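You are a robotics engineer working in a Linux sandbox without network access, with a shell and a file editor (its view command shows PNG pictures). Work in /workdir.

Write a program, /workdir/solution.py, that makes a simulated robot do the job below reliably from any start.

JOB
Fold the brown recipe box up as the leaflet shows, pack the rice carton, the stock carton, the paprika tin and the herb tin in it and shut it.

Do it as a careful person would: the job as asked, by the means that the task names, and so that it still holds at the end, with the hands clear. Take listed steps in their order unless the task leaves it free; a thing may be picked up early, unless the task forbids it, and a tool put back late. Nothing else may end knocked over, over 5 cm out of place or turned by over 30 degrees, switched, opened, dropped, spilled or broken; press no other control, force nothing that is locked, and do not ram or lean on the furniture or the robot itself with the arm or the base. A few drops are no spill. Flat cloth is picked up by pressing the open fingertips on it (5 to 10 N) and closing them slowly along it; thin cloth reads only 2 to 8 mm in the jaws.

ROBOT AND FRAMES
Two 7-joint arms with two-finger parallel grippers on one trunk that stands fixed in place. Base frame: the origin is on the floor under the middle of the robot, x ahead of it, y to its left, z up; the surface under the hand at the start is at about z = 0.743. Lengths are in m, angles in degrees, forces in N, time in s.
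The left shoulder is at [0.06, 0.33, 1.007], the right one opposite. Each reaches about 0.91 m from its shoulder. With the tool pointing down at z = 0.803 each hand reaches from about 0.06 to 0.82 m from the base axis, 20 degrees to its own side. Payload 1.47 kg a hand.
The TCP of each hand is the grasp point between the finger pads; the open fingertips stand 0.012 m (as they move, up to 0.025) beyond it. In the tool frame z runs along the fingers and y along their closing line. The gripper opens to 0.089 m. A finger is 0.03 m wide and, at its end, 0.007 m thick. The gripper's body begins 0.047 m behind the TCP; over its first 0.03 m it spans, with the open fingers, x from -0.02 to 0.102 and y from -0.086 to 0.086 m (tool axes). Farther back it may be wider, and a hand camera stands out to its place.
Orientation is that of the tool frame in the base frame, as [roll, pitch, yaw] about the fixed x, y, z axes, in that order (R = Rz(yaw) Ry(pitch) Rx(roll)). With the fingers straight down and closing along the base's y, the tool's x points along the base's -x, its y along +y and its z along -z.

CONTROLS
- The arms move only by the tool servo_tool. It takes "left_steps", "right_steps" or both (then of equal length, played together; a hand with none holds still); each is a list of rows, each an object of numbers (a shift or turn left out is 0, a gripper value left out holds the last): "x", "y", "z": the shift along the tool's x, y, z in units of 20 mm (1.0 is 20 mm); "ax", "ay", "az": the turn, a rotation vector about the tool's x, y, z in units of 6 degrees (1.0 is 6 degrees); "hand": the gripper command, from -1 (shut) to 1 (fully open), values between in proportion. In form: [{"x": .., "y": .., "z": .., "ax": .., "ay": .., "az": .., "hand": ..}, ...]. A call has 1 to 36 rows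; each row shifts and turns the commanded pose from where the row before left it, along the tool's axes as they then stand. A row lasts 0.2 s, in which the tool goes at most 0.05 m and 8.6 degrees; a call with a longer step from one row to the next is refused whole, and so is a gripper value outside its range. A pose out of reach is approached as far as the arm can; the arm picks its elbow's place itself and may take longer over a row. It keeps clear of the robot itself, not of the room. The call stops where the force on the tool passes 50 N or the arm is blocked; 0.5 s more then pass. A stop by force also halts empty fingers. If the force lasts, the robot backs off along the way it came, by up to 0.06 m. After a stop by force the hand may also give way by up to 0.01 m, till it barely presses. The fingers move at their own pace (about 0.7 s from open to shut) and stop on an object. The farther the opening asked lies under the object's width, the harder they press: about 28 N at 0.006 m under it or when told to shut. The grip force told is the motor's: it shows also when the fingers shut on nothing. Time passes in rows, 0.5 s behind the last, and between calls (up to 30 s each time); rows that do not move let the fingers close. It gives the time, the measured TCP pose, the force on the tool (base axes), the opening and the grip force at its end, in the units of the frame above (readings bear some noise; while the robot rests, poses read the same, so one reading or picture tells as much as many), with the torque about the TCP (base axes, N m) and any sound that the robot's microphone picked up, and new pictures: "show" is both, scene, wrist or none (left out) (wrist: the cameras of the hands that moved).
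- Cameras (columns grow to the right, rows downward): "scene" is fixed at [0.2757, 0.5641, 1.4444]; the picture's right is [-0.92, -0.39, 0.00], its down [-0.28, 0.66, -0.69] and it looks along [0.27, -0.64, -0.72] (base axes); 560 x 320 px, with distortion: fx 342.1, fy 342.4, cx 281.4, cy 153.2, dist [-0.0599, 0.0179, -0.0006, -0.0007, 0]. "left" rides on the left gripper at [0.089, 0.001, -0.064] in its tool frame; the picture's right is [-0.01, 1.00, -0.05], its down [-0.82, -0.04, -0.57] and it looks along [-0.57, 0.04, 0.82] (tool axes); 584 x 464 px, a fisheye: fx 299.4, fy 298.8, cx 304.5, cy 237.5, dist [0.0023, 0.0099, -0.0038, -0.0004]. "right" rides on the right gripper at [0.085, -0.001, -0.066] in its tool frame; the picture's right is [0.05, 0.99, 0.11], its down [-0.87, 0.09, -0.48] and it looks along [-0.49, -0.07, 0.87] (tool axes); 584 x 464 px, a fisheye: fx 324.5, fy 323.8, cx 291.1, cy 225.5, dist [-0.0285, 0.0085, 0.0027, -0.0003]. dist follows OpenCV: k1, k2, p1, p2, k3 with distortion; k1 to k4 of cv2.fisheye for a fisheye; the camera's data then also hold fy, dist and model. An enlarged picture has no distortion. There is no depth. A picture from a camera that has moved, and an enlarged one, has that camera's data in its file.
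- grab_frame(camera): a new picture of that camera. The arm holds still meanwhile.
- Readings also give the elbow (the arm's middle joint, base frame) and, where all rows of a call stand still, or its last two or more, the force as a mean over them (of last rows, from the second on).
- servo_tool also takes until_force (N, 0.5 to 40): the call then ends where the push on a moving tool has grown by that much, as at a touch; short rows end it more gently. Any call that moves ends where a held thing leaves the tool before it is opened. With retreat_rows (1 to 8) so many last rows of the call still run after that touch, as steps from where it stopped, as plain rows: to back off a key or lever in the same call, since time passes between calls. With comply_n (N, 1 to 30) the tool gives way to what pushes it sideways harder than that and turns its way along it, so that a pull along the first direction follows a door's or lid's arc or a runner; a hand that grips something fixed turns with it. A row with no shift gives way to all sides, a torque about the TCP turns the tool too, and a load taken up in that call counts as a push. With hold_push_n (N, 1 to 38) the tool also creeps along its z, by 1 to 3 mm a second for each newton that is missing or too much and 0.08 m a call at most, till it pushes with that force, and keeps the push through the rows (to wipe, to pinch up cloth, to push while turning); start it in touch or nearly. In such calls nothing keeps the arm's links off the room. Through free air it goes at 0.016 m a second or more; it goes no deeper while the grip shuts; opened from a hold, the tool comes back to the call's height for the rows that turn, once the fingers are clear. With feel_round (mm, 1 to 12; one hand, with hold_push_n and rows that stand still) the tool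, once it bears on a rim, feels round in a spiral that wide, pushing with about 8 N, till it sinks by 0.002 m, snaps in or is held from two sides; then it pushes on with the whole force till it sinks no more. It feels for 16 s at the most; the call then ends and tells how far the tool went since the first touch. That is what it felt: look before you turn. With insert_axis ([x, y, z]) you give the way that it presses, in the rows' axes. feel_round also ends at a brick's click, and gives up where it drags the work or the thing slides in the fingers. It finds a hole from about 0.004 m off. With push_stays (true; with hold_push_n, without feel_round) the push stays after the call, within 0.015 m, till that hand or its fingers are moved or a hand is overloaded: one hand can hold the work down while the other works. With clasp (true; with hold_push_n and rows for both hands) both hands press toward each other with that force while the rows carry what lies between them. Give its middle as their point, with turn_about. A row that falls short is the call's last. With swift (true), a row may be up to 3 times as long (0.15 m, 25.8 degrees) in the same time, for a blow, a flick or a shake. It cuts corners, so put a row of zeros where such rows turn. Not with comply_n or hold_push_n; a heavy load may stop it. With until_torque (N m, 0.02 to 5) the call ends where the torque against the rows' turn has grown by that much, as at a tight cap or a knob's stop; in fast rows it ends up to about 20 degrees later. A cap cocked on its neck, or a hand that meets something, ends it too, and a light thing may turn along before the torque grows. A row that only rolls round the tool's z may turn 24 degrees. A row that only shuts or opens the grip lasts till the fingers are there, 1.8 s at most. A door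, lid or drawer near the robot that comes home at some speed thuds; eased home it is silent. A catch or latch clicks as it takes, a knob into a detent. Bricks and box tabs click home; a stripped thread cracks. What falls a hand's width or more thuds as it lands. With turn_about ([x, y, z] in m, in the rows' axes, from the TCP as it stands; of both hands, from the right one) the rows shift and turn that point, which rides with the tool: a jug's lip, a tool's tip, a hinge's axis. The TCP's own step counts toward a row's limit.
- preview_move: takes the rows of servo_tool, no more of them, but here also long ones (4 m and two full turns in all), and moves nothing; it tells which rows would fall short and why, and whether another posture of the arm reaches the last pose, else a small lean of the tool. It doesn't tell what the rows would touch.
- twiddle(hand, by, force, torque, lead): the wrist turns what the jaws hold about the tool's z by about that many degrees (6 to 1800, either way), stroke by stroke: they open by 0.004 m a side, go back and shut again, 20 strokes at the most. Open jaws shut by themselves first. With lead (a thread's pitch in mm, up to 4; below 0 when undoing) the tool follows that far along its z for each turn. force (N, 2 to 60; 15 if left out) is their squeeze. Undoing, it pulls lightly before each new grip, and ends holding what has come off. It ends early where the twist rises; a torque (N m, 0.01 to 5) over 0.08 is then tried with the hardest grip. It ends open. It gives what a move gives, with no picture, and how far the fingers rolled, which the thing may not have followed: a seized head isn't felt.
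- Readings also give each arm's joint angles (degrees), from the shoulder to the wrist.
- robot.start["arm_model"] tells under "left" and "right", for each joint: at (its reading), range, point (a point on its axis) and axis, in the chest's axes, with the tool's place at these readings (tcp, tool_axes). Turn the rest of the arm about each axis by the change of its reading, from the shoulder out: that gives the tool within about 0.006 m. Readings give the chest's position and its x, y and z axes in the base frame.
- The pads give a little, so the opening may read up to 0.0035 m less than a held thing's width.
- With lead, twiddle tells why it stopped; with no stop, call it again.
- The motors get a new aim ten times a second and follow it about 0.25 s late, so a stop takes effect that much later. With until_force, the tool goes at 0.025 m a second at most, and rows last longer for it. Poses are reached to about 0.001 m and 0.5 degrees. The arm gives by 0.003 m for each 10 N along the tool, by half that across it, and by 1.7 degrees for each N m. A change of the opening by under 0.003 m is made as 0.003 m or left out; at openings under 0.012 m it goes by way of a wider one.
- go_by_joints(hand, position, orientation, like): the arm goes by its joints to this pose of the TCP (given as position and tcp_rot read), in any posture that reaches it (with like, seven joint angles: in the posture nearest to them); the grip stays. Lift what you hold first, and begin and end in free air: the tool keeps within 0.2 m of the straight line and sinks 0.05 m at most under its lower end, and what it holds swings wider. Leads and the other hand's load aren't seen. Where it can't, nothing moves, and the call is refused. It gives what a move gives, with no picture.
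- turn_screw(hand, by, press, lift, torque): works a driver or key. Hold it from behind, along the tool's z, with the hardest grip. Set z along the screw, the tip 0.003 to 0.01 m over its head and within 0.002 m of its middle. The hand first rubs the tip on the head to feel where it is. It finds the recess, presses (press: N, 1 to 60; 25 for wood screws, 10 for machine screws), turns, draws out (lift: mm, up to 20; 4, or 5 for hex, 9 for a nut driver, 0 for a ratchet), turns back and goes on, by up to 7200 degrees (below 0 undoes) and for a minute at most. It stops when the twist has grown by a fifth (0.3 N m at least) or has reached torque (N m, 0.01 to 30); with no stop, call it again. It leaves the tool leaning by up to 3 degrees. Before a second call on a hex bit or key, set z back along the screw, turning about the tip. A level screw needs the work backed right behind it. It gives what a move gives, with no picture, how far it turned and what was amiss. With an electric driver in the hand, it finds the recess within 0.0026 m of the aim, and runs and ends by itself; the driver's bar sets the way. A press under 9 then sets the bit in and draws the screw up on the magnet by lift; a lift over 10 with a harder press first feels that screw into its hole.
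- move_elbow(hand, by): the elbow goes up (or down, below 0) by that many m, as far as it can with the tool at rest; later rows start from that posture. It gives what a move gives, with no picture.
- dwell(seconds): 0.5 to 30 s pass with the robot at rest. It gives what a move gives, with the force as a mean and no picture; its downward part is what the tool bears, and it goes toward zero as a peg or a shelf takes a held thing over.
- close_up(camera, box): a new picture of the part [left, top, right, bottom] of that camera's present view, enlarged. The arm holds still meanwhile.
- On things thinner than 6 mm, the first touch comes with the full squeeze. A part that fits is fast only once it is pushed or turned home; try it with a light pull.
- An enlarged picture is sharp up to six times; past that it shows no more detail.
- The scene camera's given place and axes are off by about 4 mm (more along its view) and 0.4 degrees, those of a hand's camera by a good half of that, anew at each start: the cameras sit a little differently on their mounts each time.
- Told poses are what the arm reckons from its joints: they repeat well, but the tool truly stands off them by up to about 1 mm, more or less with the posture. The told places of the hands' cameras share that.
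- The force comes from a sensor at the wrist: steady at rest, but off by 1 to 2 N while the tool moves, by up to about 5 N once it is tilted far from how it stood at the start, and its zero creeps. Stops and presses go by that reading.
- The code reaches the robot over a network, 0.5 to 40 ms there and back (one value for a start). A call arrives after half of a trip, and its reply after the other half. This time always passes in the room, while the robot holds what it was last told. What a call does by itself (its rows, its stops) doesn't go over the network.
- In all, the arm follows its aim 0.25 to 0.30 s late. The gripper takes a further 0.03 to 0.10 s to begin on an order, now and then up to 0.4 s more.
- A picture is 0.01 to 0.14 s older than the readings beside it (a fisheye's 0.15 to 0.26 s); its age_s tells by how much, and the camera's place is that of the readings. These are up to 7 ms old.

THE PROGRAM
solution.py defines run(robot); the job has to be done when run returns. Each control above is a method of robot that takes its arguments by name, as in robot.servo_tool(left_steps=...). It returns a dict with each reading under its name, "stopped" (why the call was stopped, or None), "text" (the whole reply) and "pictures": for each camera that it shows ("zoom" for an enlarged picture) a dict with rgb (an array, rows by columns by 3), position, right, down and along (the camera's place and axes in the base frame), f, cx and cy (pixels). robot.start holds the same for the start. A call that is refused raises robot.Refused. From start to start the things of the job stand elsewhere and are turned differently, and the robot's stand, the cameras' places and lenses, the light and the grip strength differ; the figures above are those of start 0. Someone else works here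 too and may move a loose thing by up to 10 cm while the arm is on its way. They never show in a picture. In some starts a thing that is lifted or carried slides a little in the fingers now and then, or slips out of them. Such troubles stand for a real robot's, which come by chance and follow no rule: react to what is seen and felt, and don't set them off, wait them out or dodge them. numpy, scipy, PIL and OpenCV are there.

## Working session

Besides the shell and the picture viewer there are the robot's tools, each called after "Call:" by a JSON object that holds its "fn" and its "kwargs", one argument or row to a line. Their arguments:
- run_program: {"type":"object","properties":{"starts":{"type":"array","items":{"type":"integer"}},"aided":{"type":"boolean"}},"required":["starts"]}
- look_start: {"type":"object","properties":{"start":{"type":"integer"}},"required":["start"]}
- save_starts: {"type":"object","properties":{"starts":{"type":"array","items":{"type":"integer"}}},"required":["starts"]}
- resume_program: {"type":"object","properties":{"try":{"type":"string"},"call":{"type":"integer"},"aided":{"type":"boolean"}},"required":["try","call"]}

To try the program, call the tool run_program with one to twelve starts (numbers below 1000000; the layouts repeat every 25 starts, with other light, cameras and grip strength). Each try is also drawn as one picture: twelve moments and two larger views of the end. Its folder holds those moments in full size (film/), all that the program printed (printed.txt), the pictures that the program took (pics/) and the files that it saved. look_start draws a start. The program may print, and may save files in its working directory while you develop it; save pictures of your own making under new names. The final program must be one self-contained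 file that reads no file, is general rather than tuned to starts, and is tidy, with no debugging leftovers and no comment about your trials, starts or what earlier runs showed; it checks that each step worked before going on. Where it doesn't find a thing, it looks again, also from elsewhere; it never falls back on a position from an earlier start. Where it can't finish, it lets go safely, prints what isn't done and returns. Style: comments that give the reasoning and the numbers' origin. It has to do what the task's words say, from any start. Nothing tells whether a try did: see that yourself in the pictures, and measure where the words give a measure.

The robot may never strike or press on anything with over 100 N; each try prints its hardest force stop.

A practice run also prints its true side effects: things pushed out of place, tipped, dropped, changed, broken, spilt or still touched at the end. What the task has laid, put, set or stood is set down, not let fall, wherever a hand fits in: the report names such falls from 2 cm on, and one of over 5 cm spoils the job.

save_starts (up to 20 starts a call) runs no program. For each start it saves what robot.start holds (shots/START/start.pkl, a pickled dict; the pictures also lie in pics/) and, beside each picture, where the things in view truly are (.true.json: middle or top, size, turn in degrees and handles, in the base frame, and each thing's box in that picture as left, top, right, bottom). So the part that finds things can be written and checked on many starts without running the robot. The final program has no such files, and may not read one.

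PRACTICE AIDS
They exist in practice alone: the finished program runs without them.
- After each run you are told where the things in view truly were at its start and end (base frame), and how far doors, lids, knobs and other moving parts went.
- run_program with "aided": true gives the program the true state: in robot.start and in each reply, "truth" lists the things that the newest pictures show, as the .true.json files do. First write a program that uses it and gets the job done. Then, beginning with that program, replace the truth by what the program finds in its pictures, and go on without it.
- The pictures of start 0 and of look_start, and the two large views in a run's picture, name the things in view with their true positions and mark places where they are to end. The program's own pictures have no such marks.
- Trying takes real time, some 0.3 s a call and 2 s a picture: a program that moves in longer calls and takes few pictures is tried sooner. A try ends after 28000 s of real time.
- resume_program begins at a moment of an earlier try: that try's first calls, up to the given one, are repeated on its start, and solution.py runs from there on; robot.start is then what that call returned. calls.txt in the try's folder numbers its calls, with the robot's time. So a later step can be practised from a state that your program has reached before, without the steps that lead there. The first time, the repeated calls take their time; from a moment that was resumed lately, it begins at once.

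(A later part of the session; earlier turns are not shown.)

```bash
cd /workdir && ls && wc -l src/*.py dev/*.py && cat src/a_base.py
```

```text
__pycache__
cam.py
dev
exp
fk.py
fk.sh
kin.py
mk.sh
mont.py
o1.py
o2.py
o3.py
pics
rep.py
runs
shots
solution.py
src
start0
tq.py
tr.py
v
z.sh
  235 src/a_base.py
   89 src/b_box.py
   35 dev/aid.py
    9 dev/k1.py
   17 dev/k2.py
   42 dev/r1.py
   64 dev/r2.py
    8 dev/r3.py
    6 dev/r4.py
    8 dev/r5.py
   31 dev/x1.py
  160 dev/x2.py
   52 dev/x3.py
  756 total
import re

import cv2
import numpy as np
from scipy import ndimage, optimize
from scipy.spatial.transform import Rotation

HANDS = ("left", "right")
SIDE = {"left": -1, "right": 1}
OTHER = {"left": "right", "right": "left"}
UP = np.array([0.0, 0.0, 1.0])

# The gripper, from the robot's description.
OPEN = 0.089
FINGER_WIDTH = 0.031
FINGER_END = 0.0065
# A row may go 0.05 m and 8.6 degrees; a call has 36 rows at most.
ROW_SHIFT, ROW_TURN, CALL_ROWS, ROW_TIME = 0.045, 8.3, 36, 0.2


class Trouble(Exception):
    """A step did not work and cannot be put right."""


# ---------------------------------------------------------------- geometry

def sin(degrees):
    return np.sin(np.radians(degrees))


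def cos(degrees):
    return np.cos(np.radians(degrees))


def vec(*values):
    return np.array(values, float)


def unit(v):
    v = np.asarray(v, float)
    return v / np.linalg.norm(v, axis=-1, keepdims=True)


def turn(axis, degrees):
    return Rotation.from_rotvec(unit(axis) * np.radians(degrees)).as_matrix()


def wrap(degrees, period=360.0):
    return (degrees + period / 2) % period - period / 2


def sweep(first, last, step):
    """Values from first (left out) to last, no more than step apart."""
    return np.linspace(first, last, max(1, int(np.ceil(abs(last - first) / step))) + 1)[1:]


def tip_reach(opening):
    """How far the fingertips stand beyond the TCP. They swing on 55 mm links, which gives
    the 12 mm (open) to 25 mm of the robot's description."""
    return np.sqrt(0.055 ** 2 - (opening / 2 - 0.009) ** 2) - 0.030


class Pose:
    """A hand's TCP, its axes (as columns) and its opening, in the base frame."""

    def __init__(self, p, axes, opening):
        self.p, self.axes, self.opening = np.asarray(p, float), axes, opening

    def moved(self, shift):
        return Pose(self.p + shift, self.axes, self.opening)

    def opened(self, opening):
        return Pose(self.p, self.axes, opening)

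    def turned(self, point, axis, degrees):
        r = turn(axis, degrees)
        return Pose(point + r @ (self.p - point), r @ self.axes, self.opening)

    @property
    def tip(self):
        return self.p + self.axes[:, 2] * tip_reach(self.opening)

    def extent(self, direction):
        """How far the fingertips' corners stand out from their middle in a direction."""
        x, y, _ = np.abs(direction @ self.axes)
        return x * FINGER_WIDTH / 2 + y * (self.opening / 2 + FINGER_END)

    def backed(self, direction, gap=0.0):
        """Set back so that the leading corner, not the middle, is a gap short of the tip's place."""
        return self.moved(-direction * (self.extent(direction) + gap))


def hand_axes(hand, lean, spin):
    """Tool axes from a lean (the level direction in which the wrist lies from the fingertips,
    as long as the tilt in degrees) and a spin. At spin 0 the hand's camera is on the robot's
    side, at 90 toward the other hand; the last joint allows about 0 to 320 on both arms."""
    tilt = Rotation.from_rotvec(np.radians([-lean[1], lean[0], 0.0])).as_matrix()
    return tilt @ turn(UP, -SIDE[hand] * spin) @ np.diag([-1.0, 1.0, -1.0])


def lean_and_spin(hand, axes):
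    """The inverse of hand_axes."""
    wrist = -axes[:, 2]
    level = np.hypot(wrist[0], wrist[1])
    lean = wrist[:2] / max(level, 1e-9) * np.degrees(np.arctan2(level, wrist[2]))
    x = hand_axes(hand, lean, 0).T @ axes[:, 0]
    return lean, (SIDE[hand] * np.degrees(np.arctan2(x[1], x[0])) + 45) % 360 - 45


# ---------------------------------------------------------------- the arms

class Arms:
    """Moves the hands through absolute poses. Rows count from the commanded pose, not the
    measured one, so that pose is tracked here. Both hands get rows in every call, which keeps
    up the push of a hand that holds the work."""

    def __init__(self, robot):
        self.robot, self.reply = robot, robot.start
        self.aim = {hand: self.measured(hand) for hand in HANDS}
        self.zero = {hand: np.zeros(3) for hand in HANDS}
        self.heard, self.carrying = "", False

    def measured(self, hand):
        axes = Rotation.from_euler("xyz", self.reply[hand + "_tcp_rot"], degrees=True)
        return Pose(self.reply[hand + "_position"], axes.as_matrix(), self.reply[hand + "_width"])

    def tare(self, hand):
        """The wrist sensor's zero depends on the tilt, so it is taken anew before a touch."""
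        self.zero[hand] = np.array(self.reply[hand + "_force"])

    def force(self, hand):
        return np.array(self.reply[hand + "_force"]) - self.zero[hand]

    @staticmethod
    def _row(a, b):
        shift = a.axes.T @ (b.p - a.p) / 0.02
        twist = Rotation.from_matrix(a.axes.T @ b.axes).as_rotvec(degrees=True) / 6
        grip = np.clip(2 * b.opening / OPEN - 1, -1, 1)
        return dict(zip(("x", "y", "z", "ax", "ay", "az", "hand"), map(float, [*shift, *twist, grip])))

    def _fill(self, paths, step):
        """Both hands' paths, equally long and cut into pieces that fit a row."""
        filled = {hand: [self.aim[hand]] for hand in HANDS}
        for i in range(max(len(path) for path in paths.values())):
            legs, count = {}, 1
            for hand in HANDS:
                a = filled[hand][-1]
                b = paths[hand][i] if i < len(paths.get(hand, ())) else a
                twist = Rotation.from_matrix(a.axes.T @ b.axes).as_rotvec()
                legs[hand] = a, b, twist
                count = max(count, int(np.ceil(np.linalg.norm(b.p - a.p) / step)),
                            int(np.ceil(np.degrees(np.linalg.norm(twist)) / ROW_TURN)))
            for hand, (a, b, twist) in legs.items():
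                for t in np.arange(1, count + 1) / count:
                    filled[hand].append(Pose(a.p + t * (b.p - a.p),
                                             a.axes @ Rotation.from_rotvec(t * twist).as_matrix(),
                                             a.opening + t * (b.opening - a.opening)))
        return filled

    def play(self, paths, step=ROW_SHIFT, **options):
        """Runs {hand: [poses]} together. True if an until_force touch ended it."""
        while any(paths.values()):
            filled = self._fill(paths, step)
            rows = {hand + "_steps": [self._row(a, b) for a, b in zip(poses, poses[1:CALL_ROWS + 1])]
                    for hand, poses in filled.items()}
            self.reply = self.robot.servo_tool(**rows, **options)
            self.heard += str(self.reply.get("heard", ""))
            stopped, text = self.reply["stopped"], self.reply["text"]
            row = re.search(r"stopped in row (\d+)", text)
            done = int(row.group(1)) if row else len(rows["left_steps"])
            short = [hand for hand in HANDS if hand + " hand out of reach" in text]
            for hand, poses in filled.items():
                lost = stopped or hand in short
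                self.aim[hand] = self.measured(hand).opened(poses[done].opening) if lost else poses[done]
            # The robot also stops when a flap that slides between the open fingers leaves one of them.
            false_alarm = stopped and "left the tool" in stopped and not self.carrying
            if stopped and not false_alarm and "until_force" in options:
                return True
            if short or (stopped and not false_alarm):
                raise Trouble(stopped or f"the {short[0]} hand fell short of its aim")
            paths = {hand: poses[done + (not stopped):] for hand, poses in filled.items()}
        return False

    def move(self, hand, *poses, step=ROW_SHIFT, **options):
        return self.play({hand: list(poses)}, step, **options)

    def shift(self, hand, by, step=ROW_SHIFT):
        self.move(hand, self.aim[hand].moved(by), step=step)

    def wait(self, seconds):
        self.move("left", *[self.aim["left"]] * max(1, round(seconds / ROW_TIME)))

    def route(self, hand, goal, height, start=None):
        """Poses that go up to a fingertip height, over and down to the goal. Lean and spin change
        on the way over, so the last joint always turns the way that it can. A hand that leans
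        toward its own shoulder lines up with the forearm, where the wrist flips; so the way to
        and from a lean toward the robot bulges toward the other arm."""
        start = start or self.aim[hand]
        a, b = (pose.tip + UP * max(0.0, height - pose.tip[2]) for pose in (start, goal))
        (lean_a, spin_a), (lean_b, spin_b) = (lean_and_spin(hand, pose.axes) for pose in (start, goal))
        around = any(lean[0] < -12 and SIDE[hand] * lean[1] > -12 for lean in (lean_a, lean_b))
        bulge = vec(0, SIDE[hand] * 15) * (around and np.linalg.norm(lean_b - lean_a) > 15)
        swing = np.hypot(spin_b - spin_a, np.linalg.norm(lean_b - lean_a) + 2 * np.linalg.norm(bulge))
        count = int(max(np.linalg.norm(b - a) / ROW_SHIFT, swing / ROW_TURN) * 1.1) + 1
        poses = [start.moved(a - start.tip)]
        for t in np.arange(1, count + 1) / count:
            lean = lean_a + t * (lean_b - lean_a) + 4 * t * (1 - t) * bulge
            axes = hand_axes(hand, lean, spin_a + t * (spin_b - spin_a))
            poses.append(Pose(a + t * (b - a) - axes[:, 2] * tip_reach(goal.opening), axes, goal.opening))
        return poses + [goal]

    def reseat(self, hand, pose):
        """Goes to a pose in the posture that all later moves count on: elbow up and a little
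        outward, wrist not flipped, last joint far from its ends."""
        orientation = Rotation.from_matrix(pose.axes).as_euler("xyz", degrees=True)
        self.reply = self.robot.go_by_joints(hand=hand, position=pose.p.tolist(), orientation=orientation.tolist(),
                                             like=[20, -15, -5, 130, -2, 62, -78])
        self.aim[hand] = pose.opened(self.aim[hand].opening)

    def press(self, hand, direction, newtons, travel, step=0.0015):
        """Advances in small steps until the hand pushes with that force; False if it has gone
        the travel without. Arm and fingers together give about 1 mm for 2.2 N."""
        gone = 0.0
        for _ in range(int(travel / step) + 6):
            missing = newtons + self.force(hand) @ direction
            if abs(missing) < 0.15 * newtons + 0.3:
                return True
            if gone >= travel:
                break
            advance = np.clip(missing / 2200, -step, step)
            self.shift(hand, direction * advance)
            gone += advance
        return -self.force(hand) @ direction > 0.5 * newtons
```

```bash
cd /workdir && cat src/b_box.py dev/aid.py dev/x2.py
```

```text
# ---------------------------------------------------------------- the box

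CARD = 0.003


def cut_pattern(length, width, height):
    """The flat blank that the leaflet draws, for a box of that size. Coordinates: u along the
    box's length to the right, v from the front wall toward the lid, from the floor's middle.
    Gives {panel: (parent, a point of its crease, the way it points from there, outline)}.
    The allowances are the die's: one card thickness for each layer that a panel has to pass."""
    a, b = length / 2, width / 2
    ear, lid = a - 0.0035, a - 0.0112
    rim = b + height
    nose = rim + width - 0.003
    ear_end, wing, tuck = ear + b - 0.0045, 0.85 * height, 0.9 * height
    inner, inner_end = a + height + 0.007, a + 2 * height + 0.0057

    def both(half):
        return half + [(-u, v) for u, v in half[::-1]]

    panels = {
        "floor": (None, (0, 0), (0, 1), both([(a, -b), (a, b)])),
        "front": ("floor", (0, -b), (0, -1), both([(ear, -rim), (ear, -b)])),
        "back": ("floor", (0, b), (0, 1), both([(ear, b), (ear, rim)])),
        "lid": ("back", (0, rim), (0, 1), both([(lid, rim), (lid, nose)])),
        "tuck": ("lid", (0, nose), (0, 1), both([
            (lid - 0.003, nose), (lid - 0.004, nose + tuck - 0.02),
            (lid - 0.010, nose + tuck - 0.006), (lid - 0.024, nose + tuck)])),
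    }
    for hand, s in SIDE.items():
        half = {
            "outer": ("floor", a, [(a, -b - 0.001), (a + height, -b - 0.001),
                                   (a + height, b + 0.001), (a, b + 0.001)]),
            "top": (hand + " outer", a + height, [(a + height, 0.0025 - b), (inner, 0.0025 - b),
                                                  (inner, b - 0.0025), (a + height, b - 0.0025)]),
            "inner": (hand + " top", inner, [(inner, 0.0025 - b), (inner_end, 0.006 - b),
                                             (inner_end, b - 0.006), (inner, b - 0.0025)]),
            "wing": ("lid", lid, [(lid, rim + 0.003), (lid + 0.15 * wing, rim + 0.0045),
                                  (lid + 0.45 * wing, rim + 0.11 * width),
                                  (lid + 0.72 * wing, rim + 0.24 * width),
                                  (lid + wing, rim + 0.44 * width), (lid + wing, nose - 0.027),
                                  (lid, nose - 0.008)]),
        }
        for wall, t in (("front", -1), ("back", 1)):
            outline = [(ear, b + 0.0035), (ear_end, b + 0.003), (ear_end, rim - 0.018),
                       (ear + 0.6 * (ear_end - ear), rim - 0.0045), (ear, rim - 0.002)]
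            half[wall + " ear"] = (wall, ear, [(u, t * v) for u, v in outline[::t]])
        for name, (parent, crease, outline) in half.items():
            panels[f"{hand} {name}"] = (parent, (s * crease, 0), (s, 0), [(s * u, v) for u, v in outline[::s]])
    return panels


class Box:
    """Where the box lies, how large it is and how far each crease is folded (degrees).
    Its origin is on the table under the floor's middle; at heading 0 the lid points along x."""

    def __init__(self, origin, heading, size, folds=None):
        self.origin, self.heading = np.array(origin, float), float(heading)
        self.length, self.width, self.height = self.size = tuple(size)
        self.folds = dict(folds or {})

    @property
    def axes(self):
        return turn(UP, self.heading - 90)

    def way(self, hand, out, back, up):
        """A direction, with the first coordinate counted toward that hand's own side."""
        return self.axes @ vec(SIDE[hand] * out, back, up)

    def at(self, hand, out, back, up):
        return self.origin + self.way(hand, out, back, up)

    def pose(self, hand, tip, lean=(0, 0), spin=0, opening=0.0):
        """The hand with the middle of its fingertips at a point, leaning (outward, backward)."""
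        axes = hand_axes(hand, self.way(hand, *lean, 0), spin - SIDE[hand] * self.heading)
        return Pose(tip - axes[:, 2] * tip_reach(opening), axes, opening)

    def panels(self):
        """{panel: (outline of its middle plane, normal of its inner face)} in the base frame."""
        frames, placed = {None: (self.axes, self.origin + UP * CARD / 2)}, {}
        for name, (parent, crease, way, outline) in cut_pattern(*self.size).items():
            r, t = frames[parent]
            fold = turn((way[1], -way[0], 0), self.folds.get(name, 0.0))
            crease = vec(*crease, 0)
            r, t = frames[name] = r @ fold, t + r @ (crease - fold @ crease)
            placed[name] = np.array(outline) @ r[:, :2].T + t, r[:, 2]
        return placed


# ---- dev aids
np.set_printoptions(precision=1, suppress=True, linewidth=200)
def dproject(p,P):
    d=np.asarray(P,float)-p['position']; x,y,z=d@p['right'],d@p['down'],d@p['along']
    return np.array([p['f']*x/z+p['cx'],p['f']*y/z+p['cy']]),z
class Count:
    def __init__(s,r): s.r=r; s.n=0; s.start=r.start; s.Refused=r.Refused; s.t=0
    def __getattr__(s,k):
        f=getattr(s.r,k)
        def g(*a,**kw):
            s.n+=1; r=f(*a,**kw); s.t=r.get('time_s',s.t)
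            if 'left_joint angles' in r and type(s.r).__name__!='Fake':
                import pickle
                with open('log.pkl','ab') as o: pickle.dump((s.n,k,kw,{x:v for x,v in r.items() if x!='pictures'}),o)
            if k=='servo_tool':
                ex=[l for l in r['text'].split('\n') if l and not l.startswith(('time','left_','right_','chest','left joints','right joints')) and 'as was asked' not in l]
                ek=[x for x in r if not x.startswith(('time','left','right','chest','stopped','text','pictures','truth'))]
                if ex or ek: print('   #',s.n,ex,ek,r.get('left_joint angles'),r.get('right_joint angles'))
            return r
        return g
class Aid:
    def __init__(s,robot,H=0.063): s.robot=robot; s.H=H; s.scene=None; s.fake=type(robot.r).__name__=='Fake'
    def box(s):
        if s.fake: return s.robot.r.truth()
        r=s.robot.grab_frame(camera='scene'); s.scene=r['pictures']['scene']
        b=[t for t in r['truth'] if t['name']=='brown recipe box']
        if not b: print('no truth of box'); return s.last
        b=b[0]
        s.last=Box([*b['centre'][:2],b['centre'][2]-0.0015],b['yaw']+90,(*b['size'][:2],s.H)); return s.last
    def look(s,tag,P,size=0.2):
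        if s.fake: return s.robot.r.report(tag)
        uv,z=dproject(s.scene,P); r=size*s.scene['f']/z
        T=s.robot.close_up(camera='scene',box=[int(x) for x in (max(0,uv[0]-r*1.7),max(0,uv[1]-r),min(560,uv[0]+r*1.7),min(320,uv[1]+r))])['truth']
        sh=lambda n:''.join(w[0] for w in n.split()[3:]) if n!='brown recipe box lid' else 'lid'
        print(f'[{s.robot.n} t={s.robot.t:.0f}]',tag,' '.join('%s=%.0f'%(sh(t['name']),t['now']) for t in T if 'now' in t and abs(t['now'])>0.5 and not (len(sh(t['name']))==3 and sh(t['name'])[1:] in ('wt','iw','ow','fe','be') and abs(t['now']-90)<4.5)),[(t['centre'],t['yaw'],t['tilt']) for t in T if t['name']=='brown recipe box'])
class Job:
    def __init__(s, robot):
        s.robot=robot; s.arms=Arms(robot); s.aid=Aid(robot); s.box=s.aid.box(); s.look=s.aid.look
    def say(s,hand,tag=''):
        B=s.box; print(s.robot.n,tag,hand[0],B.axes.T@(s.arms.measured(hand).tip-B.origin)*1000,'F',B.axes.T@s.arms.force(hand),'w %.1f'%(s.arms.measured(hand).opening*1000))
    def find(s):
        s.box=s.aid.box(); return s.box
    def hover(s,hand,out,back,lean,spin,up=CARD):
        return s.box.pose(hand,s.box.at(hand,out,back,up),lean,spin).backed(-UP,0.004)
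    def go(s,goals,height):
        s.arms.play({h:s.arms.route(h,g,s.box.origin[2]+height) for h,g in goals.items()})
        for h in goals: s.arms.tare(h)
    def home(s,hand):
        return Pose(vec(0.45,-SIDE[hand]*0.27,0.97),hand_axes(hand,(0,0),90),0.0)
    def aside(s,hand,spin=90):
        return s.box.pose(hand,s.box.at(hand,0.2,-0.03,0.12),(0,0),spin)
    def slide(s,target,heading):
        A,B=s.arms,s.box
        s.go({h:s.hover(h,B.length/2+B.height/2,0,(0,0),40) for h in HANDS},0.1)
        for h in HANDS: A.press(h,-UP,14,0.015,0.006)
        A.play({h:[A.aim[h].turned(B.origin,UP,t*(heading-B.heading)+1e-9).moved(t*(target-B.origin)) for t in sweep(0,1,0.1)] for h in HANDS})
        A.play({h:[A.aim[h].moved(UP*0.02)] for h in HANDS})
        s.find(); print('slid',s.box.origin*1000,s.box.heading,'target',target*1000)
    def back_wall(s,hand,hold=25):
        A,B=s.arms,s.box; L,W,H=B.size; other=OTHER[hand]
        wing=L/2-0.0112+0.85*H; r=H+0.62*W
        def under(a):
            p=B.pose(hand,B.at(hand,wing-0.04,W/2+r*cos(a),r*sin(a)),(72,0),100)
            return p.backed(B.way(hand,0,-sin(a),cos(a)))
        out=B.way(hand,0.06,0,0)
        s.go({other:s.hover(other,0.03,-W/2-H+0.009-FINGER_WIDTH/2,(0,0),0),hand:under(28).moved(out)},0.06)
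        A.shift(other,-UP*0.019,step=0.003); s.say(other,'seesaw'); s.look('seesaw',B.origin,0.25)
        A.move(hand,under(28)); A.shift(other,UP*0.03,step=0.005)
        s.go({other:s.hover(other,0.03,-0.034,(0,-46),25,0.025)},0.05)
        A.shift(other,-UP*0.024,step=0.008); A.press(other,-UP,32,0.025,0.008); s.say(other,'hold'); s.look('hold',B.origin,0.25)
        A.move(hand,*[under(b) for b in sweep(28,138,7)]); s.say(hand,'138'); s.look('138',B.origin,0.2)
        for i in range(hold//15): A.wait(14); s.say(hand,'held')
        A.move(hand,*[under(b) for b in sweep(138,65,8)],under(65).moved(out)); s.look('back',B.origin,0.2)
        s.go({other:s.aside(other,20),hand:s.aside(hand)},0.06)
    def front_wall(s,hand,hold=25):
        A,B=s.arms,s.find(); L,W,H=B.size; other=OTHER[hand]
        def below(a):
            """the wall's edge rests on the fingers' narrow side, and slides toward the tip"""
            r=np.interp(a,(60,110),(H,H-0.012)); depth=np.interp(a,(0,60,110),(0.030,0.016,0.0))
            p=B.pose(hand,B.at(hand,0.055,-W/2-r*cos(a)-CARD/2*sin(a),CARD/2+r*sin(a)-CARD/2*cos(a)),(-5,-28),0)
            return p.moved(p.axes@vec(FINGER_WIDTH/2,0,depth))
        s.go({other:s.hover(other,0.06,0.005,(20,0),270),hand:below(0).moved(B.way(hand,0,-0.025,0))},0.05)
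        A.press(other,-UP,30,0.02,0.008)
        A.move(hand,below(0).moved(B.way(hand,0,-0.004,0))); A.press(hand,B.axes[:,1],2.0,0.01,0.002); s.say(hand,'edge')
        off=A.aim[hand].p-below(0).p; print('off',off*1000); a0=0
        for a in (20,60,110,134):
            A.move(hand,*[below(b).moved(off) for b in sweep(a0,a,8)]); a0=a; s.say(hand,str(a)); s.look(str(a),B.at(hand,0,-W/2,0.03),0.13)
        back=[below(b).moved(off) for b in sweep(134,110,8)]; back+=[back[-1].moved(B.way(hand,0,-d,0)) for d in sweep(0,0.05,0.01)]
        for i in range(hold//30):
            A.wait(28); s.say(hand,'held')
            A.move(hand,*back); s.look('rest',B.at(hand,0,-W/2,0.03),0.13)
            A.move(hand,*back[::-1],below(134).moved(off))
        A.move(hand,*back)
        s.go({other:s.aside(other,180),hand:s.aside(hand)},0.1); s.look('front',B.origin,0.2)
    def grip(s,hand):
        A,B=s.arms,s.find(); L,W,H=B.size
        p=B.pose(hand,B.at(hand,L/2-0.06,-W/2,H-0.03),(0,0),270,0.0)
        s.go({hand:p.moved(B.way(hand,0,-0.008,0)).opened(0.045)},0.1)
        A.move(hand,p.opened(0.02),p); A.wait(0.4); s.say(hand,'pinch')
        A.press(hand,-UP,10,0.008,0.004); s.say(hand,'down')
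    def let_go(s,hand):
        A=s.arms; A.press(hand,-UP,1,0.01,0.006); A.move(hand,A.aim[hand].opened(0.045)); s.go({hand:s.aside(hand).opened(0.045)},0.1)
    def ears(s,hand):
        A,B=s.arms,s.find(); L,W,H=B.size
        def behind(t,a,r=0.047,h=0.032):
            wall=72 if t>0 else 90
            up=B.way(hand,0,t*cos(wall),sin(wall)); inward=B.way(hand,0,-t*sin(wall),cos(wall)); out=B.way(hand,1,0,0)
            p=B.at(hand,L/2-0.0035,t*W/2,CARD/2)+h*up+r*(out*cos(a)+inward*sin(a)); k=max(0,t)
            return B.pose(hand,p,(48+4*k,-12*k),90).backed(inward*cos(a)-out*sin(a),CARD/2)
        o=B.way(hand,0.05,0,0)
        s.go({hand:behind(-1,-20).moved(o)},0.10)
        for t in (-1,1):
            top=162 if t<0 else 148
            A.move(hand,behind(t,-20).moved(o),*[behind(t,a) for a in sweep(-35,top,15)])
            A.wait(15 if t>0 else 1)
            A.move(hand,*[behind(t,a) for a in sweep(top,50,20)],behind(t,50).moved(o))
        s.look('ears',B.at(hand,L/2,0,0.03),0.12)
    def rise(s,hand,a):
        B=s.box; L,W,H=B.size; k=np.clip((88-a)/45,0,1)
        r=H+0.007+np.interp(a,(20,60),(H-0.013,0.45*H))
        p=B.pose(hand,B.at(hand,L/2+r*cos(a)+FINGER_END*(1-k),-0.045*k,CARD/2+r*sin(a)),(48*k,0),90*k)
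        return p.backed(B.way(hand,-sin(a),0,cos(a)),CARD/2)
    def lift_side(s,hand,front):
        A,B=s.arms,s.find(); L,W,H=B.size; other=OTHER[hand]; o=B.way(hand,1,0,0); low=s.rise(hand,14)
        s.go({hand:low.moved(o*0.055+UP*0.02)},0.04)
        down=A.aim[other]; A.press(other,-UP,1,0.01,0.006); level=A.aim[other]; u=B.axes[:,0]
        tip=lambda k:level.turned(B.at(hand,0,-W/2,0),u,(90-front)*k).turned(B.at(hand,0,W/2,0),u,-32*k)
        A.move(other,*[tip(k) for k in sweep(0,1,0.12)])
        A.move(hand,low.moved(o*0.035),low)
        A.play({other:[tip(k) for k in sweep(1,0,0.12)]+[down]}); s.say(other,'set')
        A.move(hand,*[s.rise(hand,b) for b in sweep(14,90,6)]); s.say(hand,'up')
    def brace(s,hand):
        A,B=s.arms,s.find(); L,W,H=B.size
        on=lambda v,z:B.pose(hand,B.at(hand,L/2+0.008,0.002,z),(0,0),270,2*(v-FINGER_END))
        wide=min(OPEN/2+FINGER_END,0.375*W)
        s.go({hand:on(wide,H+0.018)},0.1)
        A.move(hand,on(wide,H+0.0015),on(0.013,H-0.015),step=0.002); s.say(hand,'brace')
        A.press(hand,-UP,10,0.006,0.003); s.say(hand,'pressed'); s.look('pressed',B.at(hand,L/2,0,0.04),0.12)
    def roll(s,hand):
        A,B=s.arms,s.box; L,W,H=B.size; hinge=B.at(hand,L/2,0,CARD/2); o=B.way(hand,1,0,0)
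        def spot(a,d):
            top=min(0.85*a,90)
            return hinge+UP*H+0.007*B.way(hand,-sin(top),0,cos(top))+d*B.way(hand,-sin(a),0,cos(a))+CARD/2*B.way(hand,cos(a),0,sin(a))
        def shut(a):
            return B.pose(hand,spot(a,np.interp(a,(40,80),(0.47*H,0.042)))+o*FINGER_END*np.interp(a,(20,45),(2,1)),(0,0),0,0.0)
        def astride(a):
            q=spot(a,np.interp(a,(80,115,150),(0.036,0.039,H-0.008)))+UP*FINGER_END*max(0,cos(a))
            g=(hinge-q)@o+CARD/2+np.interp(a,(105,125),(0.013,0.0))
            return B.pose(hand,q+o*g/2,(0,0),0,g)
        A.move(hand,*[shut(b) for b in sweep(0,80,8)]); s.say(hand,'80')
        if np.linalg.norm(A.force(hand))<1.0: raise Trouble('no side')
        A.move(hand,astride(80),step=0.004); a0=80
        for a in (105,160):
            A.move(hand,*[astride(b) for b in sweep(a0,a,6)]); a0=a; s.say(hand,str(a)); s.look(str(a),hinge+UP*0.04,0.1)
            if np.linalg.norm(A.force(hand))>15: raise Trouble('jam')
        A.move(hand,*[astride(b).moved(UP*0.006*(b-160)/20) for b in sweep(160,180,4)]); s.say(hand,'180')
        A.move(hand,A.aim[hand].opened(0.0))
        for i in range(15):
            s.say(hand,'shut')
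            if A.measured(hand).opening<0.0105: break
            A.shift(hand,UP*np.clip(A.force(hand)[2]/2500,-0.002,0.002)); A.wait(0.6)
        s.look('shut',hinge+UP*0.04,0.1); print(A.heard)
        A.press(hand,-UP,8,0.02,0.006)
    def first_side(s,hand):
        A=s.arms; other=OTHER[hand]
        A.move(hand,*[s.rise(hand,a) for a in sweep(90,42,6)])
        A.press(other,-UP,1,0.01,0.006); A.move(other,A.aim[other].opened(0.045)); A.shift(other,UP*0.07)
        s.brace(other); s.find()
        A.move(hand,*[s.rise(hand,a) for a in sweep(42,90,6)]); s.roll(hand)
        A.shift(other,UP*0.06,step=0.01)
    def nudge(s,hand):
        A,B=s.arms,s.find(); L,W,H=B.size
        def at(a,g):
            return B.pose(hand,B.at(hand,L/2-0.002,W/2-0.06*cos(50-a),0.06*sin(50-a)-0.018),(0,0),0,g)
        s.go({hand:at(0,0.025)},0.1); A.move(hand,at(0,0))
        A.move(hand,*[at(a,0) for a in (7,14,21,15,9)],step=0.004); s.say(hand,'nudged'); A.move(hand,at(9,0.025))
    def clamp(s,hand,drop=0.0145):
        A,B=s.arms,s.find(); L,W,H=B.size; s.look('before',B.at(hand,L/2,0,0.04),0.12)
        at=lambda z,g:B.pose(hand,B.at(hand,L/2-0.0035,0,z),(0,0),0,g)
        A.move(hand,at(CARD+drop,0.025)); A.tare(hand); A.move(hand,at(CARD+drop,0.0)); s.say(hand,'clamp')
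        A.move(hand,at(-0.006,0),step=0.003); s.say(hand,'z'); s.look('clamp',B.at(hand,L/2,0,0.04),0.12)
    def under_side(s,hand):
        A,B=s.arms,s.find(); L,W,H=B.size; other=OTHER[hand]; o=B.way(hand,1,0,0); low=s.rise(hand,14)
        s.go({hand:low.moved(o*0.035+UP*0.02)},0.1)
        level=A.measured(other).opened(0.0)
        A.move(other,level.turned(B.at(other,L/2,0,0),B.axes[:,1],SIDE[other]*4).moved(UP*0.02),step=0.005); s.look('lifted',B.origin,0.2)
        A.move(hand,low.moved(o*0.025),low)
        A.move(other,level,step=0.005); A.press(other,-UP,10,0.008,0.004); s.say(other,'set')
        A.move(hand,*[s.rise(hand,b) for b in sweep(14,90,6)]); s.say(hand,'up')
    def seat(s,hand):
        A,B=s.arms,s.find(); L,W,H=B.size; P=B.at(hand,L/2,0,0.04)
        s.go({hand:B.pose(hand,B.at(hand,L/2-0.007,0,H+0.012),(0,0),0)},0.085)
        for f in (25,):
            A.press(hand,-UP,f,0.02,0.006); s.say(hand,'seat'); s.look('seat',P,0.1); print(A.heard)
        A.shift(hand,UP*0.03); s.look('seated',P,0.1)
```

```bash
cd /workdir && cat dev/x3.py dev/r3.py dev/r4.py dev/r5.py
```

```text
WALL=86.5
class Job(Job):
    def wing(s,hand,top=172):
        A,B=s.arms,s.find(); L,W,H=B.size; other=OTHER[hand]
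        fwd=B.way(hand,0,-1,0); out=B.way(hand,1,0,0); v=W/2+H*cos(WALL)
        crease=B.at(hand,L/2-0.0112,v,H+0.6*W)
        def at(a,shut=False):
            q=crease+0.042*(out*cos(a)+fwd*sin(a))+CARD/2*(out*sin(a)-fwd*cos(a))-fwd*FINGER_END*np.interp(a,(50,90),(1,0))
            g=0.0 if shut else (q-crease)@fwd+CARD/2+np.interp(a,(100,125),(0.012,0.0))
            p=B.pose(hand,q-fwd*g/2,(78,0),90,g)
            return p.moved(-p.axes[:,0]*FINGER_WIDTH/2)
        pinch=B.pose(other,B.at(hand,0.02,v,H+W+0.9*H-0.028),(25,0),90,0.0)
        over=pinch.moved(-fwd*0.008).opened(0.05)
        s.go({hand:at(-35,True).moved(out*0.04),other:over},H+W+H+0.025)
        A.move(other,over.opened(0.012),pinch); A.press(other,-UP,14,0.012,0.007); s.say(other,'down')
        A.move(hand,at(-35,True)); a0=-35
        for a in (45,85):
            A.move(hand,*[at(b,True) for b in sweep(a0,a,10)]); a0=a; s.say(hand,str(a)); s.look(str(a),crease,0.12)
        A.move(hand,at(85),step=0.005)
        for a in (top,):
            A.move(hand,*[at(b) for b in sweep(a0,a,8)]); A.wait(0.6); a0=a; s.say(hand,str(a)); s.look(str(a),crease,0.12)
        A.move(hand,*[at(b) for b in sweep(top,60,10)],at(60).moved(out*0.06))
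        A.press(other,-UP,1,0.012,0.008); A.move(other,pinch.opened(0.012),over); A.shift(other,UP*0.06); A.shift(other,-out*0.22)
        s.look('wing',crease,0.12)
    def shut(s,hand):
        A,B=s.arms,s.find(); L,W,H=B.size; other=OTHER[hand]; P=B.origin+UP*0.07
        lid=W-0.003; tuck=0.9*H; fwd=-B.axes[:,1]
        def spot(f,z): return B.at(hand,0,W/2-f,CARD/2+H+z)
        def finger(f,z): return B.pose(hand,spot(f+FINGER_WIDTH/2,z),(0,0),0)
        def flat(rise):
            r=lid+tuck-0.018
            return finger(r*cos(rise)-FINGER_WIDTH*np.interp(rise,(0,25),(0.5,1)),r*sin(rise)+CARD/2)
        def holder(f,z):
            p=B.pose(other,spot(f-FINGER_WIDTH/2,z),(45,0),180); return p.backed(-UP)
        hold=B.pose(other,B.at(other,L/2+0.002,0,H+0.004),(45,0),180,0.012)
        s.go({other:hold.moved(B.way(other,0.1,0,0.03))},0.1); A.move(other,hold); A.tare(other); A.press(other,-UP,12,0.015,0.006); s.say(other,'hold')
        s.go({hand:flat(101).moved(B.way(hand,0.15,0,0))},0.22)
        A.move(hand,flat(101),*[flat(a) for a in sweep(101,48,5)]); s.say(hand,'48'); s.look('48',P,0.14)
        if np.linalg.norm(A.force(hand))>3.2: raise Trouble('wing jam')
        A.move(hand,*[flat(a) for a in sweep(48,4,4)])
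        A.move(other,hold.moved(UP*0.02),holder(0.009,0.02),holder(0.009,0.006)); A.tare(other); A.press(other,-UP,12,0.015,0.006); s.say(other,'hinge'); s.look('flat',P,0.14)
        down=A.aim[other]; f=lid+0.7*tuck
        A.move(hand,finger(f+0.005,0.002),finger(f,-0.74*tuck),step=0.005); s.say(hand,'past'); s.say(other); s.look('past',P,0.12)
        A.play({hand:[finger(lid+0.47*tuck,-0.42*tuck),finger(W+0.016,0.005),finger(W-0.011,0.005)],other:[down.moved(UP*z) for z in (0.0015,0.0035,0.004)]},step=0.005); s.say(hand,'over'); s.say(other); s.look('over',P,0.12)
        on=lambda rise:holder(0.065*cos(rise),0.065*sin(rise)-0.001)
        A.move(other,on(28),on(21),step=0.006); s.say(hand,'in'); s.say(other); s.look('in',P,0.12)
        A.play({hand:[finger(W+0.015,0.005)],other:[on(8)]},step=0.004); s.say(hand,'off'); s.say(other); s.look('off',P,0.12)
        A.move(other,on(-2),step=0.004); s.say(other,'home'); s.look('home',P,0.12)
        A.press(other,-UP,15,0.01,0.004); s.say(other,'home'); s.look('home',P,0.12); A.wait(20); s.say(other,'home')
        for i in range(5): A.shift(other,UP*0.003); s.say(other,'up')
        s.look('shut',P,0.12); print(A.heard)
        s.go({h:s.home(h).moved(vec(0,-SIDE[h]*0.1,0)) for h in HANDS},0.12); s.look('shut',P,0.12); A.wait(20); s.look('shut',P,0.12)
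def run(robot):
    robot=Count(robot); J=Job(robot); A=J.arms
    for h in HANDS: A.reseat(h,J.home(h)); print(A.reply[h+'_joint angles'],A.reply[h+'_position'])
    J.slide(vec(0.404+J.box.width/2+J.box.height-0.045-0.005,0,J.box.origin[2]),0.0)
    n=1 if J.aid.fake else 3
    J.back_wall('left',30*n); J.front_wall('right',30*n)
    J.grip('left'); J.ears('right'); J.go({'right':J.aside('right')},0.1); J.let_go('left')
    J.grip('right'); J.ears('left'); J.side('left',76)
def run(robot):
    robot=Count(robot); J=Job(robot); A=J.arms
    J.clamp('left')
    J.under_side('right'); J.roll('right')
    J.let_go('left'); J.under_side('left'); J.roll('left'); J.let_go('left'); J.seat('left'); J.let_go('right'); J.seat('right')
    J.go({h:J.home(h) for h in HANDS},0.1); J.look('end',J.box.origin,0.15)
def run(robot):
    robot=Count(robot); J=Job(robot); A=J.arms
    if J.aid.fake:
        for h in HANDS: A.reseat(h,J.home(h))
        F=robot.r
        for h in HANDS:
            i=F.names.index(h+' wing'); F.d.qpos[F.q[i]]=F.rest[i]=np.radians(93); F.peak[i]=3
    J.shut('left')
```

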